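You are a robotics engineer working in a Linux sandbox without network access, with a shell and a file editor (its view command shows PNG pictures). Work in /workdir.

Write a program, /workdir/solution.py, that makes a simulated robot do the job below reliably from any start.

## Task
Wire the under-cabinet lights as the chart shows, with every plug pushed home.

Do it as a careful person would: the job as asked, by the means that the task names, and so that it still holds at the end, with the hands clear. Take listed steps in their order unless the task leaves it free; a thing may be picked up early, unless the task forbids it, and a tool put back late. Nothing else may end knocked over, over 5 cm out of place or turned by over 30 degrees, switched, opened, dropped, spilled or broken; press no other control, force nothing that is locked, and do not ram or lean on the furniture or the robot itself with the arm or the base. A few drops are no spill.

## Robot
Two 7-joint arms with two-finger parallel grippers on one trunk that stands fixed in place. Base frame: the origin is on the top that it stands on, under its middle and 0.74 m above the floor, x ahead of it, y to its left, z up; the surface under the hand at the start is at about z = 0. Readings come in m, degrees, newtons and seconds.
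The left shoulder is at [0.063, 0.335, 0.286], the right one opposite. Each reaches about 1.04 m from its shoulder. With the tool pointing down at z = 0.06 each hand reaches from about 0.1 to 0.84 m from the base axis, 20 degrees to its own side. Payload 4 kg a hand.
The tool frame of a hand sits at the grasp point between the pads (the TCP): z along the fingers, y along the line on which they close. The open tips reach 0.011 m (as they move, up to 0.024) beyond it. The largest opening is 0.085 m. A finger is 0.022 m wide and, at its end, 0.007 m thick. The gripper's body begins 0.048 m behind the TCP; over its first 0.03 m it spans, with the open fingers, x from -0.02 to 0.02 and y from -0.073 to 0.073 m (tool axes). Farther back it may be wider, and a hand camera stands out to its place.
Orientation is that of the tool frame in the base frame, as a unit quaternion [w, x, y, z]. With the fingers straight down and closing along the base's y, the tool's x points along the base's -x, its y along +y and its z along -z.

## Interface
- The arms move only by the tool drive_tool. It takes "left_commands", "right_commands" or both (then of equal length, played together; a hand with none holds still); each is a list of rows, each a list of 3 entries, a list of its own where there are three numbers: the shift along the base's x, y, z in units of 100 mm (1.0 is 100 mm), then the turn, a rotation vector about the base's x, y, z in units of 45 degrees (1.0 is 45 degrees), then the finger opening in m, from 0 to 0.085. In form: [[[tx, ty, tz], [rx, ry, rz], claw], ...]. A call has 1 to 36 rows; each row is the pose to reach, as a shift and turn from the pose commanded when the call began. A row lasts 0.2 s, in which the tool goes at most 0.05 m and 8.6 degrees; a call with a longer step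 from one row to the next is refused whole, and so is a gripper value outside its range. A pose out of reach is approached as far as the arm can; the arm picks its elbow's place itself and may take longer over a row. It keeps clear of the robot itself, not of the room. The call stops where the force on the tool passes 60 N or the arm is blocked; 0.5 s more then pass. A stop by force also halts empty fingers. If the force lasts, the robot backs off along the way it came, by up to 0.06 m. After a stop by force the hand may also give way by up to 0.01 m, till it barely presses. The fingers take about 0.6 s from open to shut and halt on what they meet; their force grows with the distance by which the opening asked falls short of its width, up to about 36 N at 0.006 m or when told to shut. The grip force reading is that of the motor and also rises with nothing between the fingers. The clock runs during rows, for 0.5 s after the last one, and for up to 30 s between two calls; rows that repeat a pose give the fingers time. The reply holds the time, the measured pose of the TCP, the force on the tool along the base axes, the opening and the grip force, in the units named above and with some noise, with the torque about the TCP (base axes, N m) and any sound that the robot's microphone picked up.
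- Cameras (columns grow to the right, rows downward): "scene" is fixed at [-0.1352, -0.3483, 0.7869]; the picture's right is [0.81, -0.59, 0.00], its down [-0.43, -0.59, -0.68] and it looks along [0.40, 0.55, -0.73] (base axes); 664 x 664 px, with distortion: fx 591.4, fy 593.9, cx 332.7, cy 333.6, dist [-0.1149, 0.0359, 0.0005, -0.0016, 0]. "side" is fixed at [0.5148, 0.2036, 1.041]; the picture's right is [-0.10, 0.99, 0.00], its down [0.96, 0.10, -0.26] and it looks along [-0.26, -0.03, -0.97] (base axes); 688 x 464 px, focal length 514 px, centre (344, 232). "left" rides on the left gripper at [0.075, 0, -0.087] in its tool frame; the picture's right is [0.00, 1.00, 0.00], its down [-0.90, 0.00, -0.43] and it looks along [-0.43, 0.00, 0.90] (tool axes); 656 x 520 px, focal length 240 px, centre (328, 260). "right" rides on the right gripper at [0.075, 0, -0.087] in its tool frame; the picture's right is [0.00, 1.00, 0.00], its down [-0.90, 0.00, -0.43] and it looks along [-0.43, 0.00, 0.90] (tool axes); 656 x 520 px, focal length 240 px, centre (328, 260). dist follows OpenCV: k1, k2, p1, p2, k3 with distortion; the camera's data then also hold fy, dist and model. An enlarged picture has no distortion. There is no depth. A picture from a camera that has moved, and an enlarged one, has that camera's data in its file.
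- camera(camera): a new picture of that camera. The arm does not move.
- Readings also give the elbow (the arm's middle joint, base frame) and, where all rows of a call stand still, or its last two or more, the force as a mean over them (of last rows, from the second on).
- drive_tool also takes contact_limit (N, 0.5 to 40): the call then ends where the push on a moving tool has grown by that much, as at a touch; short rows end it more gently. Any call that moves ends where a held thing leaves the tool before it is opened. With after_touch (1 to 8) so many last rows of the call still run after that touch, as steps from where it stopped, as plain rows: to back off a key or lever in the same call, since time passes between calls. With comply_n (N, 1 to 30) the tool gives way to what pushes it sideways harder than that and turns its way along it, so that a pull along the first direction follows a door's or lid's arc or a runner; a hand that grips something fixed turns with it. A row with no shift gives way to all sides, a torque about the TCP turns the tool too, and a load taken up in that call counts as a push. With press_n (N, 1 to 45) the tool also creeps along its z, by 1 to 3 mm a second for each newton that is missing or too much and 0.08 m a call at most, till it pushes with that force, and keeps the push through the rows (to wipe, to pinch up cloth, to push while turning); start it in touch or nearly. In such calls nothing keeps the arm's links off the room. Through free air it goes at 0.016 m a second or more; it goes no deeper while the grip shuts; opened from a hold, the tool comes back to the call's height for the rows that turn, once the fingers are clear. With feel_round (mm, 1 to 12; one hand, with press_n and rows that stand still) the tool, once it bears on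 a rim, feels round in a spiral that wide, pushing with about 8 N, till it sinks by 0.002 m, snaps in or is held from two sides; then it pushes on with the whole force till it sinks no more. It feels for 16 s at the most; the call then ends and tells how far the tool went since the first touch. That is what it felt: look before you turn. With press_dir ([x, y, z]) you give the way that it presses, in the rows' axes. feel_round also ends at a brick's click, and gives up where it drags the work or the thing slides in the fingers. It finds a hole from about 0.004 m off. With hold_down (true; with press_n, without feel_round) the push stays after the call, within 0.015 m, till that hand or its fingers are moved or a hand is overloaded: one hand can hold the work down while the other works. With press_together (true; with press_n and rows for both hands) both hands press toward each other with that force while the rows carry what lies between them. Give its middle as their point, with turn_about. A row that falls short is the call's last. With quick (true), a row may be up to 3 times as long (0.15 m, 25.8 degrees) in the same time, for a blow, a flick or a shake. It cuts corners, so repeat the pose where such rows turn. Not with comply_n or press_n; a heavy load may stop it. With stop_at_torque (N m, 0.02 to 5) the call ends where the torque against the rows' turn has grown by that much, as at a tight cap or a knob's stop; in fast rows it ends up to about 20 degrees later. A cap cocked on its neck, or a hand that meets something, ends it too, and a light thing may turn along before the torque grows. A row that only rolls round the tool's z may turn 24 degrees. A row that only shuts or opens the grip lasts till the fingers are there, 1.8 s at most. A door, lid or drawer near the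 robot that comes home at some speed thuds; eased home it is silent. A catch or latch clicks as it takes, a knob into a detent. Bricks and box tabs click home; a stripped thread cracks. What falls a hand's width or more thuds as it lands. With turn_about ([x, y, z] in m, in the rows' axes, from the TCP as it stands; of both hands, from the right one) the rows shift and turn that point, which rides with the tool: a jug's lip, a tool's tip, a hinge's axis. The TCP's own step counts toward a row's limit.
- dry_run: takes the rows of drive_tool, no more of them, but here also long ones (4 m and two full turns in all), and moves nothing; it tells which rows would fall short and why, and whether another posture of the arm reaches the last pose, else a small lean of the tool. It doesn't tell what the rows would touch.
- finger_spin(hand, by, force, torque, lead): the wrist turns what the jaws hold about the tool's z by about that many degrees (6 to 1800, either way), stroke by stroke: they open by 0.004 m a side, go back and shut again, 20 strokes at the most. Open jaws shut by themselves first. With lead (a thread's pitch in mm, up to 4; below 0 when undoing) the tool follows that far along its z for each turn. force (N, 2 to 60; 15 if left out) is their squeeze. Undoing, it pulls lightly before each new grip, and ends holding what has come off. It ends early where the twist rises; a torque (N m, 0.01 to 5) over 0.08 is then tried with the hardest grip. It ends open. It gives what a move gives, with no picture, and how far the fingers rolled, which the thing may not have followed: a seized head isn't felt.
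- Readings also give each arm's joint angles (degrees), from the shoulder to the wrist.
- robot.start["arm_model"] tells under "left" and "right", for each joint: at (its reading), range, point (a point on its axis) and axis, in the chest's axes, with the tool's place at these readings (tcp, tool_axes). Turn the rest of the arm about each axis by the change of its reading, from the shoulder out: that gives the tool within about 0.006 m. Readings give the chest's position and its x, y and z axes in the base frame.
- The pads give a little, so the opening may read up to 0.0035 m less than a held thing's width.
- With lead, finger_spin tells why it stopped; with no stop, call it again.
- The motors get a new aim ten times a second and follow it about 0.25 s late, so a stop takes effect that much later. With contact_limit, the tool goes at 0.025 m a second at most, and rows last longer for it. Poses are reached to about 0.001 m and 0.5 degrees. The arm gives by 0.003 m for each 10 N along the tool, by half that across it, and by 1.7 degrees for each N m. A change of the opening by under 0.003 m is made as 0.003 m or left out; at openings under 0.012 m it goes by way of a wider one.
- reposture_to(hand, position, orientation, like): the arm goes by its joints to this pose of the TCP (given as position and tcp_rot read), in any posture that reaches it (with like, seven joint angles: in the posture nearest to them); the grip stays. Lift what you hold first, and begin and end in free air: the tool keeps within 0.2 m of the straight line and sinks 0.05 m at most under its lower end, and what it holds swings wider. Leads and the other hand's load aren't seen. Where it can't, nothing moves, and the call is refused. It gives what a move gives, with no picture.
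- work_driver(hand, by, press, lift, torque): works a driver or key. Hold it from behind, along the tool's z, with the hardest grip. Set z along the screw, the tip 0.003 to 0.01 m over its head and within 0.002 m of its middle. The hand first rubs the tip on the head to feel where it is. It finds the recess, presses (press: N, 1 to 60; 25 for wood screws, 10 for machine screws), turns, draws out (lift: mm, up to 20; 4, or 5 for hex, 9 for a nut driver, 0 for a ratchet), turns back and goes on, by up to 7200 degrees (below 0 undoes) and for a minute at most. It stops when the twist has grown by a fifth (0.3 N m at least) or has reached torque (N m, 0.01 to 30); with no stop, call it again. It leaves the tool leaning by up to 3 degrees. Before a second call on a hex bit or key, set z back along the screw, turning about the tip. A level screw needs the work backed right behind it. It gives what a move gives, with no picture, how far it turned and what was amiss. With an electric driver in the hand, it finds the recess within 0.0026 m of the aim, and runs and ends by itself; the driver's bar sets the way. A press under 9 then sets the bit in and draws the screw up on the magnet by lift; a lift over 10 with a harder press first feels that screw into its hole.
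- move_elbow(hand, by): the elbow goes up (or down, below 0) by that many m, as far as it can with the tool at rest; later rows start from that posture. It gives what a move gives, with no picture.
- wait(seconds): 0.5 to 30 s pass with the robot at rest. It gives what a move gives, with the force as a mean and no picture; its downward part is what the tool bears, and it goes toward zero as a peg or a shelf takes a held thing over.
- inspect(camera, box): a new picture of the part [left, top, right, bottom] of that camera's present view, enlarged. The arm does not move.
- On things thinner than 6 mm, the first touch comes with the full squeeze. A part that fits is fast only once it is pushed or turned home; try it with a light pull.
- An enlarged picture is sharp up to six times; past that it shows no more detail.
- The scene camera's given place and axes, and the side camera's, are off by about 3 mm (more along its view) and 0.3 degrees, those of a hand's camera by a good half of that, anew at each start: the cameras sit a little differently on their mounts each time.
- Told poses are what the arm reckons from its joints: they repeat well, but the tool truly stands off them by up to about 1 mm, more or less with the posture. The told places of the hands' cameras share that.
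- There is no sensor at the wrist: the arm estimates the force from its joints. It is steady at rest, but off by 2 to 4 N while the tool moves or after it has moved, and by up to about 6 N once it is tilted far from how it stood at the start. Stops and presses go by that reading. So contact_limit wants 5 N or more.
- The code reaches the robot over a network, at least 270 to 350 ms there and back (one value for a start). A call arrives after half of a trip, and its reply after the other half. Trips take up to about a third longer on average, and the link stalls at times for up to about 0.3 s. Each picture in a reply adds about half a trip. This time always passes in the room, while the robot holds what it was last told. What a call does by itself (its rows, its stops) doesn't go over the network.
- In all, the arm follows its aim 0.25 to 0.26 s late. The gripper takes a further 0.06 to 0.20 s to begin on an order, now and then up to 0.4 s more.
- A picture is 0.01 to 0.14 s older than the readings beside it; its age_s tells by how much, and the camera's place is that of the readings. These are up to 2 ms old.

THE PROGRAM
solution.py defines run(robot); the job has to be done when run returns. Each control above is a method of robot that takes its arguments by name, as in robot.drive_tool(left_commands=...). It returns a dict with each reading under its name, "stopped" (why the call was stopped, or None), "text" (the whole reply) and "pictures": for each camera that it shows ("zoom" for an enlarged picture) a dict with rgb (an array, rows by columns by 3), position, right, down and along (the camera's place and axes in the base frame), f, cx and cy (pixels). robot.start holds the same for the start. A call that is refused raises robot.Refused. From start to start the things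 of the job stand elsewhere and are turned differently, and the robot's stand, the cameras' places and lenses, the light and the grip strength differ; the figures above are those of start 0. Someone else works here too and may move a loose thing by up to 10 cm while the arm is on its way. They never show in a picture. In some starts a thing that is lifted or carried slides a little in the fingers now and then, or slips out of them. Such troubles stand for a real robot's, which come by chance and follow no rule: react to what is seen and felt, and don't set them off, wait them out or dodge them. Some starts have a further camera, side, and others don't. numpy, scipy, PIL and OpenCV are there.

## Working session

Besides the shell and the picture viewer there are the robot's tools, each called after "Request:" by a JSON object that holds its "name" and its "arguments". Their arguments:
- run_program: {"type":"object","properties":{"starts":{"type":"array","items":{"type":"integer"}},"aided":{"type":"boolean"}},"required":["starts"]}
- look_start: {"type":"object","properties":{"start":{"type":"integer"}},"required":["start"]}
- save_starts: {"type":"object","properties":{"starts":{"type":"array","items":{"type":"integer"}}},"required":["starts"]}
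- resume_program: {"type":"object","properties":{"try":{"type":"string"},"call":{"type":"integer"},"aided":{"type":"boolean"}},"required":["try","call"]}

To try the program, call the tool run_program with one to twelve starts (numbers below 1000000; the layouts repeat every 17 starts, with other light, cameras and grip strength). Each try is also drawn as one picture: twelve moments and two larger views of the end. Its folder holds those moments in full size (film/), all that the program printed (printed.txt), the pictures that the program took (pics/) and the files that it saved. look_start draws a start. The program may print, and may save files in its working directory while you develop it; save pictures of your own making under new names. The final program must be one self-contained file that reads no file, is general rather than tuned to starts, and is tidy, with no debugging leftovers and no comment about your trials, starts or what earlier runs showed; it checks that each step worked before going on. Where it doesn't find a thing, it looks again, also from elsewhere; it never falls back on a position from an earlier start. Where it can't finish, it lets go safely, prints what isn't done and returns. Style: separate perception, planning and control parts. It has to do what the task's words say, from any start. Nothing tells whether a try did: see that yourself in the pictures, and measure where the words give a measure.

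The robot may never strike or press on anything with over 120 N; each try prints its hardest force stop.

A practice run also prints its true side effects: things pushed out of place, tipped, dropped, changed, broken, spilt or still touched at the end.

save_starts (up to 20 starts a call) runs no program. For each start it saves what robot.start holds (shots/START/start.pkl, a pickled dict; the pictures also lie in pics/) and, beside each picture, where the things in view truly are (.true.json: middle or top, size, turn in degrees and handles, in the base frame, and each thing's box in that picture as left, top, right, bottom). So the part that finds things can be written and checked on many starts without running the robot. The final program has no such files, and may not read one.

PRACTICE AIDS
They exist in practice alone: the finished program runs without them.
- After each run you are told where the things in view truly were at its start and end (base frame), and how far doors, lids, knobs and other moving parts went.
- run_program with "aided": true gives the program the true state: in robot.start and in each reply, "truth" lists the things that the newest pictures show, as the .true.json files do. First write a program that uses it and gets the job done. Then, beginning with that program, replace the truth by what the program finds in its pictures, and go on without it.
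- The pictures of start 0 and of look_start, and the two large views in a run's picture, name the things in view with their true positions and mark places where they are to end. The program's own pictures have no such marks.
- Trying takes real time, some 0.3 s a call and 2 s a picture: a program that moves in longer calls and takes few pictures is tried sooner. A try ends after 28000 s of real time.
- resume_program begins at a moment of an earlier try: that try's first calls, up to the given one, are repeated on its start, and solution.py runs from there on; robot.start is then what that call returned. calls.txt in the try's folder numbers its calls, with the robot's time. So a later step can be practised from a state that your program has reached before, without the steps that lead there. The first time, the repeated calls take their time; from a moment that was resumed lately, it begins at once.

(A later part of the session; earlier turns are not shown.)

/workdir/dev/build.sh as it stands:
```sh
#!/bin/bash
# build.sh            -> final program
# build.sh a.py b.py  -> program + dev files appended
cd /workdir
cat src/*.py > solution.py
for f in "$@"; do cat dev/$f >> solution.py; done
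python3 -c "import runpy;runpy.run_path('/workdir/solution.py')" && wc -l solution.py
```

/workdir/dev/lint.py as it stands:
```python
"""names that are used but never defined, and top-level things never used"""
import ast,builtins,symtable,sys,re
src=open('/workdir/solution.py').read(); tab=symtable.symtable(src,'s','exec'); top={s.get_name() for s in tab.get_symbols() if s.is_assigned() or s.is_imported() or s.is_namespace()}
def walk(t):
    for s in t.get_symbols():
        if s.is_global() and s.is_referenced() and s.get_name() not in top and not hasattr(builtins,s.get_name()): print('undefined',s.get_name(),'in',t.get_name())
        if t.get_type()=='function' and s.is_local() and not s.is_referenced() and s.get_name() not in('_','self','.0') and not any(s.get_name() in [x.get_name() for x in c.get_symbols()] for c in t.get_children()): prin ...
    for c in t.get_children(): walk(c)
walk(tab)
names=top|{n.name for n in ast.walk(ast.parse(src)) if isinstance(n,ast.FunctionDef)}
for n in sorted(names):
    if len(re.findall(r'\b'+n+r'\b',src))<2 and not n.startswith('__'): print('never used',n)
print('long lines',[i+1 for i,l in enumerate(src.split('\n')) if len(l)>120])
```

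```bash
cd /workdir && dev/build.sh && python3 dev/lint.py | tail -20; wc -l solution.py; cp solution.py dev/final_candidate_2.py; grep -n "truth\|open(\|pickle\|hooks" solution.py | head
```

```text
2173 solution.py
unused local z in area
unused local rated in plan_route
unused local name in poses_for
unused local socket in neighbours
unused local seat in seating_cost
unused local cost in plan_transfer
unused local board in path
unused local arm in pinches
unused local board in place_of
unused local seated in lead_for
unused local board in lead_for
unused local loose in plan_order
unused local harm in plan_order
unused local base in _drive
unused local search in sight_sockets
unused local view in sight_sockets
unused local lean in push_home
unused local link in plugs_of
unused local view in measure_gaps
long lines []
2173 solution.py
```

```bash
cd /workdir && sed -n 1,560p solution.py
```

```text
"""Wire the under-cabinet lights as the chart shows, with every plug pushed home.

The file has four parts: geometry, perception, planning and control.
Lengths are in metres and angles in degrees unless a name says otherwise.
"""
import contextlib
import itertools
import re
from dataclasses import dataclass, field, replace

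import cv2
import numpy as np
from scipy import ndimage
from scipy.optimize import linear_sum_assignment
from scipy.spatial.transform import Rotation

# The board, in its own axes: x into the sockets, y to the left, z up from the
# table, with the origin under the controller's IN socket.
SOCKETS = {
    "DRIVER OUT": 0.3035, "DIMMER IN": 0.2225, "DIMMER OUT": 0.1845, "SINK": 0.088,
    "CONTROLLER IN": 0.0, "CONTROLLER 1": -0.038, "CONTROLLER 2": -0.076,
    "CONTROLLER 3": -0.114, "RANGE": -0.217, "PANTRY": -0.332,
}
SOCKET_HEIGHT = 0.032
SOCKET_RADIUS = 0.0033
LABEL_DEPTH, LABEL_HEIGHT = 0.013, 0.046
BOARD_FRONT, BOARD_BACK, BOARD_LEFT, BOARD_RIGHT = -0.011, 0.10, 0.43, -0.41
BOARD_TOP = 0.018
CHART_FOOT, CHART_SLOPE = 0.15, (0.175, 0.0, 0.265)  # the chart leans back, behind the board

# A plug, in its own axes: x along the pin, with the origin where the pin leaves the body.
PIN_LENGTH, PIN_RADIUS = 0.010, 0.00275
BODY_LENGTH, BODY_HALF = 0.026, 0.006
SLEEVE_LENGTH, SLEEVE_RADII = 0.009, (0.0036, 0.0024)
PLUG_TAIL = BODY_LENGTH + SLEEVE_LENGTH
CORD_RADIUS, CORD_LENGTH = 0.0018, 0.406

# The gripper, in tool axes.
FINGER_REACH, FINGER_HALF_WIDTH, FINGER_THICKNESS = 0.024, 0.011, 0.007
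FULLY_OPEN, PLUG_OPENING = 0.085, 0.019
LOW_TIPS, HIGH_TIPS = 0.002, 0.0048  # over the table; the high ones pass over a cord
FINGERS_IN_VIEW = 0.14  # slope in a hand camera's picture below which the open fingers begin


# =============================================================================
# Geometry
# =============================================================================

UP = np.array([0.0, 0.0, 1.0])
FINGERS_DOWN = np.diag([-1.0, 1.0, -1.0])


def wrap(angle):
    return (angle + 180.0) % 360.0 - 180.0


def unit(vector):
    return vector / np.maximum(np.linalg.norm(vector, axis=-1, keepdims=True), 1e-12)


def heading_of(vector):
    return np.degrees(np.arctan2(vector[1], vector[0]))


def beyond(excess, scale):
    """A cost that is zero up to an excess of zero, and one at `scale`."""
    return (np.maximum(excess, 0) / scale) ** 2


def turn(heading=0.0, roll=0.0, pitch=0.0):
    """Axes that head so, are rolled about that heading, and then raise their x by pitch."""
    return Rotation.from_euler("ZXY", [heading, roll, -pitch], degrees=True).as_matrix()


def turn_angles(axes):
    heading, roll, dip = Rotation.from_matrix(axes).as_euler("ZXY", degrees=True)
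    return np.array([heading, roll, -dip])


@dataclass(frozen=True)
class Frame:
    """A place and three axes (the columns of `axes`)."""
    origin: np.ndarray
    axes: np.ndarray

    def __matmul__(self, other):
        return Frame(self.point(other.origin), self.axes @ other.axes)

    def inverse(self):
        return Frame(-self.origin @ self.axes, self.axes.T)

    def point(self, local):
        return self.origin + np.asarray(local, float) @ self.axes.T

    def local(self, point):
        return (np.asarray(point, float) - self.origin) @ self.axes

    def shifted(self, shift):
        return Frame(self.origin + shift, self.axes)

    def at_height(self, height):
        return Frame(np.array([self.origin[0], self.origin[1], height]), self.axes)

    def nudged(self, step):
        """This frame moved by step[:3] and turned by step[3:] (radians), in its own axes."""
        return self @ Frame(np.asarray(step[:3], float), Rotation.from_rotvec(step[3:]).as_matrix())

    @property
    def heading(self):
        return heading_of(self.axes[:, 0])


def frame(origin, heading=0.0, roll=0.0, pitch=0.0):
    return Frame(np.array(origin, float), turn(heading, roll, pitch))


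def tool_frame(origin, heading=0.0, roll=0.0, pitch=0.0):
    """A tool pose: fingers down, the camera behind, leaning forward by pitch."""
    return Frame(np.array(origin, float), turn(heading, roll, pitch) @ FINGERS_DOWN)


def tool_angles(pose):
    return turn_angles(pose.axes @ FINGERS_DOWN)


def angle_between(first, second):
    return np.degrees(Rotation.from_matrix(first.axes.T @ second.axes).magnitude())


def interpolate(start, end, step, spin=0.0, turn_step=8.0):
    """Tool poses from start (left out) to end; spin adds whole turns about the vertical."""
    angles = tool_angles(start)
    change = wrap(tool_angles(end) - angles) + [spin, 0.0, 0.0]
    shift = end.origin - start.origin
    count = int(max(1, np.ceil(np.linalg.norm(shift) / step), np.ceil(np.abs(change).sum() / turn_step)))
    return [tool_frame(start.origin + shift * share, *(angles + change * share))
            for share in np.arange(1, count + 1) / count]


def approach(start, end, step=0.02):
    """Tool poses that lead straight to the end and rest there."""
    return [*interpolate(start, end, step), end]


@dataclass(frozen=True)
class View:
    """A picture with its camera (axes: right, down, along). Pixel centres are whole numbers."""
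    rgb: np.ndarray
    camera: Frame
    focal: np.ndarray
    centre: np.ndarray
    distortion: tuple = ()

    @staticmethod
    def of(picture):
        axes = np.column_stack([picture["right"], picture["down"], picture["along"]])
        camera = Frame(np.array(picture["position"], float), Rotation.from_matrix(axes).as_matrix())
        return View(np.asarray(picture["rgb"]), camera,
                    np.array([picture["f"], picture.get("fy", picture["f"])], float),
                    np.array([picture["cx"], picture["cy"]], float) - 0.5,
                    tuple(picture.get("dist", ())))

    @property
    def size(self):
        return np.array(self.rgb.shape[1::-1])

    def project(self, points):
        local = self.camera.local(points)
        flat = local[..., :2] / np.maximum(local[..., 2:], 1e-4)
        if any(self.distortion):
            k1, k2, p1, p2, k3 = self.distortion[:5]
            x, y = np.clip(flat[..., 0], -1.2, 1.2), np.clip(flat[..., 1], -1.2, 1.2)
            r2 = x * x + y * y
            gain = 1 + r2 * (k1 + r2 * (k2 + r2 * k3))
            flat = np.stack([x * gain + 2 * p1 * x * y + p2 * (r2 + 2 * x * x),
                             y * gain + p1 * (r2 + 2 * y * y) + 2 * p2 * x * y], axis=-1)
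        return flat * self.focal + self.centre

    def shows(self, pixels, margin=0.0):
        return np.all((pixels >= margin) & (pixels <= self.size - 1 - margin), axis=-1)

    def sample(self, points):
        """The colours at a grid of points in space, and which of them lie in the picture."""
        pixels = np.clip(self.project(points), -9999, 9999).astype(np.float32)
        colours = cv2.remap(self.rgb, pixels[..., 0], pixels[..., 1], cv2.INTER_LINEAR)
        return colours.astype(np.float32), self.shows(pixels, 1.0)


def plane_grid(origin, across, down, columns, rows):
    """Points origin + column * across + row * down, as an array of rows by columns by 3."""
    column, row = np.meshgrid(np.arange(columns), np.arange(rows))
    return origin + column[..., None] * across + row[..., None] * down


def robust_fit(misses_of, values, soft, rounds=6):
    """Makes both the misses and the values small; misses far beyond `soft` hardly count."""
    for _ in range(rounds):
        misses = misses_of(values)
        slopes = np.column_stack([(misses_of(values + step) - misses) / 1e-4 for step in 1e-4 * np.eye(len(values))])
        weighted = slopes.T / (1 + (misses / soft) ** 2)
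        values = values - np.linalg.solve(weighted @ slopes + np.eye(len(values)), weighted @ misses + values)
    return values


# =============================================================================
# Perception: the board and its sockets
# =============================================================================

def socket_place(name):
    return np.array([0.0, SOCKETS[name], SOCKET_HEIGHT])


def board_evidence(views, corner, cell, shape):
    """Maps, seen from above, of yellow print, dark housings and the brown rail."""
    grid = plane_grid(np.array([*corner, LABEL_HEIGHT]), np.array([cell / 2, 0, 0]),
                      np.array([0, cell / 2, 0]), 2 * shape[1], 2 * shape[0])
    total, count = np.zeros((*shape, 3), np.float32), np.zeros((*shape, 1), np.float32)
    for view in views:
        colours, seen = view.sample(grid)
        red, green, blue = np.moveaxis(colours, -1, 0)
        low, high = np.minimum(red, green), np.maximum(red, green)
        yellow = (low - blue) / (low + 20) - 1.5 * np.maximum((high - low) / (high + 20) - 0.08, 0)
        yellow = np.clip((yellow - 0.12) / 0.2, 0, 1) * (low > 90)
        dark = colours.max(axis=-1) < 115
        brown = (red > 1.15 * green) & (green > blue)
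        layers = np.dstack([yellow, dark, brown]).astype(np.float32) * seen[..., None]
        layers = cv2.resize(cv2.GaussianBlur(layers, (0, 0), 0.01 / cell), shape[::-1], interpolation=cv2.INTER_AREA)
        wide = cv2.GaussianBlur(layers, (0, 0), 0.025 / cell)
        total += np.minimum(np.maximum(layers - 0.7 * wide, 0) / np.float32([0.2, 0.4, 0.4]), 1)
        count += seen[::2, ::2, None]
    return total / np.sqrt(np.maximum(count, 1))


def find_board(views):
    """The board's pose to about a centimetre, from its labels, housings and rail, or None."""
    corner, cell, shape = np.array([-0.2, -1.1]), 0.004, (550, 400)
    evidence = board_evidence(views, corner, cell, shape)
    marks = [(0, LABEL_DEPTH, y, 1.0) for y in SOCKETS.values()]
    marks += [(1, 0.03, y, 0.4) for y in (0.39, 0.34, 0.205, -0.02, -0.095)]
    marks += [(2, BOARD_BACK, y, 0.4) for y in np.linspace(-0.35, 0.38, 6)]
    layer, depth, side, weight = np.array(marks).T
    layer, places = layer.astype(int), np.column_stack([depth, side])
    pad = 130
    padded = np.pad(np.moveaxis(evidence, -1, 0), ((0, 0), (pad, pad), (pad, pad)))
    best = (0.0, None)
    for heading in np.arange(-180, 180, 1.5):
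        steps = np.round(places @ turn(heading)[:2, :2].T / cell).astype(int) + pad
        score = sum(w * padded[k, row:row + shape[0], column:column + shape[1]]
                    for k, w, (column, row) in zip(layer, weight.astype(np.float32), steps))
        row, column = np.unravel_index(score.argmax(), shape)
        if score[row, column] > best[0]:
            best = (score[row, column], np.array([*(corner + cell * np.array([column, row])), heading]))
    if best[1] is None:
        return None

    def labels_at(pose):
        cells = (pose[:2] + places[layer == 0] @ turn(pose[2])[:2, :2].T - corner) / cell - 0.25
        return ndimage.map_coordinates(evidence[..., 0], cells.T[::-1], order=1)

    offsets = itertools.product(np.linspace(-0.006, 0.006, 7), np.linspace(-0.006, 0.006, 7), np.linspace(-2, 2, 9))
    pose = max((best[1] + offset for offset in offsets), key=lambda pose: labels_at(pose).sum())
    if np.sum(labels_at(pose) > 0.25) < 7:
        return None
    return frame([pose[0], pose[1], 0.0], pose[2])


def find_socket(view, board, name, search):
    """Where an empty socket (a dark disc in a bright ring) shows in the picture, or None."""
    cell, margin = 1e-4, 42
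    half = int(search / cell) + margin
    across, down = -board.axes[:, 1] * cell, -UP * cell
    corner = board.point(socket_place(name)) - half * (across + down)
    colours, seen = view.sample(plane_grid(corner, across, down, 2 * half + 1, 2 * half + 1))
    grey = cv2.GaussianBlur(colours.mean(axis=-1), (0, 0), 1.0)
    radius = np.hypot(*np.mgrid[-margin:margin + 1, -margin:margin + 1]) * cell
    hole = radius < SOCKET_RADIUS - 0.0005
    ring = (radius > SOCKET_RADIUS + 0.0001) & (radius < SOCKET_RADIUS + 0.0006)
    pattern = (ring / ring.sum() - hole / hole.sum()).astype(np.float32)
    score = cv2.matchTemplate(np.log(grey + 15), pattern, cv2.TM_CCORR)
    score[~ndimage.minimum_filter(seen, 2 * margin + 1)[margin:-margin, margin:-margin]] = 0
    if score.max() < 0.25:
        return None
    centre = np.array(np.unravel_index(score.argmax(), score.shape)[::-1], float) + margin
    angles = np.linspace(0, 2 * np.pi, 48, endpoint=False)
    spokes = np.column_stack([np.cos(angles), np.sin(angles)])
    steps = SOCKET_RADIUS / cell + np.arange(-9, 9, 0.25)
    terms = np.column_stack([spokes, np.ones(len(angles))])
    for _ in range(3):
        cells = centre + spokes[:, None] * steps[:, None]
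        rise = np.gradient(ndimage.map_coordinates(grey, [cells[..., 1], cells[..., 0]], order=1), axis=1)
        weights = np.maximum(rise - 0.5 * rise.max(axis=1, keepdims=True), 0) + 1e-9
        rim = weights @ steps / weights.sum(axis=1)
        good = np.ones(len(rim), bool)
        for limit in (3.0, 2.0, 1.5):
            circle = np.linalg.lstsq(terms[good], rim[good], rcond=None)[0]
            good = np.abs(rim - terms @ circle) < limit
            if good.sum() < 8:
                return None
        centre += circle[:2]
    if good.mean() < 0.7 or abs(circle[2] * cell - SOCKET_RADIUS) > 0.0005:
        return None
    return view.project(corner + centre[0] * across + centre[1] * down)


class Calibration:
    """How a hand's camera truly sits on its mount, and where that arm finds the board.

    Both are fitted to all the sockets that the camera has seen so far.
    """
    SPREAD = np.array([0.002] * 3 + [0.003] * 3 + [0.01, 0.01, 1.0])

    def __init__(self, board):
        self.rough_board = board
        self.values = np.zeros(9)
        self.sightings = []

    @property
    def board(self):
        return self._board(self.values)

    def _board(self, values):
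        return self.rough_board @ frame([values[6], values[7], 0.0], values[8])

    def corrected(self, view):
        return replace(view, camera=view.camera.nudged(self.values[:6]))

    def add(self, told_view, name, pixel):
        ray = (pixel - told_view.centre) / told_view.focal
        self.sightings.append((told_view.camera, socket_place(name), ray))

    def _misses(self, values):
        board, misses = self._board(values), []
        for camera, place, ray in self.sightings:
            local = camera.nudged(values[:6]).local(board.point(place))
            misses.append(local[:2] - ray * local[2])
        return np.array(misses)

    def solve(self):
        """Fits anew, and tells how many sightings agree with the fit."""
        if not self.sightings:
            return 0
        for soft in (30.0, 3.0):
            self.values = self.SPREAD * robust_fit(lambda scaled: self._misses(scaled * self.SPREAD).ravel() / 0.0002,
                                                   self.values / self.SPREAD, soft, rounds=3)
        return int(np.sum(np.linalg.norm(self._misses(self.values), axis=1) < 0.001))


def nearest_on_ray(view, pixel, point):
    """The point of a pixel's ray that lies nearest to the given point."""
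    ray = unit(view.camera.axes @ np.append((pixel - view.centre) / view.focal, 1.0))
    return view.camera.origin + ray * np.dot(point - view.camera.origin, ray)


# =============================================================================
# Perception: the exact pose of one plug
# =============================================================================

def box_corners(xs, ys, zs):
    return np.array(list(itertools.product(xs, ys, zs)))


def rings(*sections):
    angles = np.linspace(0, 2 * np.pi, 24, endpoint=False)
    return np.array([[x, r * np.cos(a), r * np.sin(a)] for x, r in sections for a in angles])


GLARE = 0.5  # pixels
PLUG_PARTS = {
    "body": box_corners((-BODY_LENGTH, 0.0), (-BODY_HALF, BODY_HALF), (-BODY_HALF, BODY_HALF)),
    "sleeve": rings((-BODY_LENGTH, SLEEVE_RADII[0]), (-PLUG_TAIL, SLEEVE_RADII[1])),
    "pin": rings((0.0, PIN_RADIUS), (0.0065, PIN_RADIUS), (0.008, 0.0023), (0.0093, 0.0014), (PIN_LENGTH, 0.0002)),
}


def depth_inside(hull, pixels):
    """How far pixels lie within a convex outline (below zero outside it)."""
    sides = unit(np.roll(hull, -1, axis=0) - hull)
    inward = np.column_stack([-sides[:, 1], sides[:, 0]])
    return np.min(pixels @ inward.T - np.sum(hull * inward, axis=1), axis=1)


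def hull_order(pixels):
    return cv2.convexHull(pixels.astype(np.float32), returnPoints=False).ravel()


def plug_outline(view, pose, hidden_by):
    """Points (plug axes) on a plug's outline, their outward normals, and which are the pin's."""
    scale = view.focal[0] / view.camera.local(pose.origin)[2]
    hulls, samples = {}, {}
    for name, corners in PLUG_PARTS.items():
        pixels = view.project(pose.point(corners))
        order = hull_order(pixels)
        hulls[name] = pixels[order]
        ring = np.append(order, order[0])
        sides = np.diff(pixels[ring], axis=0)
        run = np.append(0, np.cumsum(np.linalg.norm(sides, axis=1)))
        at = np.arange(0.5, run[-1], 0.0006 * scale)
        side = np.searchsorted(run, at) - 1
        share = ((at - run[side]) / (run[side + 1] - run[side]))[:, None]
        points = corners[ring[side]] * (1 - share) + corners[ring[side + 1]] * share
        samples[name] = points, unit(sides[side])[:, ::-1] * [1, -1]
    blockers = [pixels[hull_order(pixels)] for pixels in map(view.project, hidden_by)]
    kept = []
    for name, (points, normals) in samples.items():
        pixels = view.project(pose.point(points))
        free = view.shows(pixels, 2.0)
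        for hull in [hull for other, hull in hulls.items() if other != name] + blockers:
            free &= depth_inside(hull, pixels) < -0.0004 * scale
        if name == "sleeve":
            free &= (points[:, 0] > -PLUG_TAIL + 0.0003) | (np.abs(points[:, 1]) > CORD_RADIUS)
        kept.append((points[free], normals[free], np.full(free.sum(), name == "pin")))
    return [np.concatenate(column) for column in zip(*kept)]


class EdgeImage:
    """Tells how strongly a picture changes from plug to background across an outline."""

    def __init__(self, view, colour, near):
        self.view = view
        self.scale = view.focal[0] / view.camera.local(near)[2]
        blur = max(0.7, 0.00012 * self.scale)
        brightness = np.float32(np.percentile(view.rgb[::8, ::8], 70) + 20)
        shades = cv2.GaussianBlur(view.rgb.astype(np.float32), (0, 0), blur) / brightness
        self.sign = 1.0 if colour == "black" else -1.0
        self.channel = 2 if colour == "black" else 0
        self.slopes = [cv2.Sobel(shades, cv2.CV_32F, dx, 1 - dx, scale=np.hypot(blur, 1.0) / 8) for dx in (1, 0)]

    def strength(self, pixels, normals, on_pin):
        """Pixels come as rows, one row for each outline point."""
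        x, y = np.moveaxis(np.clip(pixels, -99, 9999).astype(np.float32), -1, 0)
        slope_x, slope_y = (cv2.remap(slope, x, y, cv2.INTER_LINEAR) for slope in self.slopes)
        across = slope_x * normals[:, None, :1] + slope_y * normals[:, None, 1:]
        along = slope_y * normals[:, None, :1] - slope_x * normals[:, None, 1:]
        painted = self.sign * across[..., self.channel] - 0.5 * np.abs(along[..., self.channel])
        metal = np.abs(across).max(axis=-1) - 0.5 * np.abs(along).max(axis=-1)
        return np.maximum(np.where(on_pin[:, None], metal, painted), 0)


@dataclass
class PlugFit:
    pose: Frame
    body_match: float
    end_match: float

    @property
    def match(self):
        return (self.body_match + self.end_match) / 2


def fit_plug(edges, guess, expected, spread, searches, hidden_by=()):
    """Fits the plug's outline to the picture's edges, starting from guess.

    `spread` is how far the pose may be from `expected` (metres and radians, plug axes).
    Glare widens or narrows the outline all round, so that is fitted along with the pose.
    """
    view, scale = edges.view, edges.scale
    tolerance = max(0.6, 0.00015 * scale)
    middle = Frame(np.array([-BODY_LENGTH / 2, 0.0, 0.0]), np.eye(3))
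    anchor, to_front = expected @ middle, middle.inverse()
    offset = anchor.inverse() @ guess @ middle
    values = np.append(np.concatenate([offset.origin, Rotation.from_matrix(offset.axes).as_rotvec()]) / spread, 0.0)

    def pose_of(values):
        return anchor.nudged(values[:6] * spread) @ to_front

    for search in searches:
        points, normals, on_pin = plug_outline(view, pose_of(values), hidden_by)
        if len(points) < 12:
            return PlugFit(guess, 0.0, 0.0)
        pixels = view.project(pose_of(values).point(points))
        steps = np.linspace(-1, 1, 81) * max(search * scale, 2.5)
        strength = edges.strength(pixels[:, None] + normals[:, None] * steps[:, None], normals, on_pin)
        peaks = (strength == ndimage.maximum_filter1d(strength, 5, axis=1)) & (np.abs(steps) < steps[-1])
        favoured = np.minimum(strength, 0.1 + 0.2 * strength) * peaks * (1 - 0.6 * (steps / steps[-1]) ** 2)
        best = favoured.argmax(axis=1)
        found = (strength * peaks)[np.arange(len(best)), best] > np.where(on_pin, 0.015, 0.03)
        targets = np.sum(pixels * normals, axis=1) + steps[best]

        def misses(values):
            glare = values[6] * GLARE * ~on_pin
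            return np.sum(view.project(pose_of(values).point(points)) * normals, axis=1) + glare - targets

        values = robust_fit(lambda values: 0.5 * misses(values)[found] / tolerance, values,
                            soft=max(0.5, 0.125 * steps[-1] / tolerance), rounds=4)
    matched = found & (np.abs(misses(values)) < 2.5 * tolerance)
    on_body = (points[:, 0] >= -BODY_LENGTH - 1e-6) & ~on_pin
    return PlugFit(pose_of(values), matched[on_body].sum() / max(on_body.sum(), 1),
                   matched[~on_body].sum() / max((~on_body).sum(), 1))


def fit_lying_plug(edges, guess):
    """The pose of a plug on the table, where it may rest on a cord."""
    spread = np.array([0.01, 0.01, 0.0006, 0.05, 0.05, 0.3])
    return fit_plug(edges, guess, guess, spread, (0.004, 0.003, 0.002, 0.001, 0.0005))


def finger_blocks(tool):
    """The corners of both fingertips as they hold a plug, with a margin."""
    xs, zs = (-FINGER_HALF_WIDTH, FINGER_HALF_WIDTH), (-0.03, FINGER_REACH)
    return [tool.point(box_corners(xs, (side * (BODY_HALF - 0.0008), side * 0.03), zs)) for side in (-1, 1)]


def fit_held_plug(view, colour, tool, expected):
    """The pose of the plug between the fingers, where it may have slid or swivelled, or None."""
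    edges, hidden_by = EdgeImage(view, colour, expected.origin), finger_blocks(tool)
    searches = (0.003, 0.002, 0.001, 0.0005)
    best = fit_plug(edges, expected, expected, np.array([0.003, 0.0007, 0.001, 0.01, 0.04, 0.01]), searches, hidden_by)
    if min(best.body_match, best.end_match) < 0.7:
        spread, bar = np.array([0.006, 0.0007, 0.003, 0.01, 0.2, 0.01]), max(best.match + 0.12, 0.68)
        for slide, pitch in itertools.product((0.0, 0.005, -0.005, 0.01, -0.01), (0, 15, -15)):
            guess = expected @ frame([slide - BODY_LENGTH / 2, 0, 0], pitch=pitch) @ frame([BODY_LENGTH / 2, 0, 0])
            fit = fit_plug(edges, guess, expected, spread, searches, hidden_by)
            if fit.match > bar:
                best, bar = fit, fit.match + 0.05
    return best.pose if best.match > 0.55 else None


def seated_gap(view, colour, seat):
    """How far the plug in a socket stands out from its seat, or None where no plug shows clearly."""
    edges = EdgeImage(view, colour, seat.origin)
    over_board = [seat.point(box_corners((BOARD_FRONT, 0.02), (-0.02, 0.02), (-0.008, 0.008)))]
    spread, searches = np.array([0.004, 0.0015, 0.0005, 0.3, 0.03, 0.03]), (0.003, 0.002, 0.001, 0.0005)
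    guesses = [seat @ frame([-gap, 0.0, 0.0]) for gap in (0.0, 0.003, 0.006)]
    fit = max((fit_plug(edges, guess, guess, spread, searches, over_board) for guess in guesses),
              key=lambda fit: fit.match)
    return -seat.local(fit.pose.origin)[0] if fit.match > 0.7 else None


# =============================================================================
# Perception: the leads on the table
# =============================================================================

COLOURS = ("black", "white")
OTHER_COLOUR = {"black": "white", "white": "black"}
SURE = 18  # the certainty from which two plugs count as the ends of one lead


@dataclass(eq=False)
class Plug:
    """A plug, loose or in a socket. `doubts` tells how much speaks against each other plug as its mate."""
    colour: str
    pose: Frame
    socket: str = None
    mate: "Plug" = None
    cord: np.ndarray = None
    doubts: dict = field(default_factory=dict)
    mishaps: int = 0

    @property
    def middle(self):
        return self.pose.point([-BODY_LENGTH / 2, 0.0, 0.0])

    @property
    def tail(self):
        return self.pose.point([-PLUG_TAIL, 0.0, 0.0])

    @property
    def certainty(self):
        return min((doubt for other, doubt in self.doubts.items() if other is not self.mate), default=np.inf)
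```

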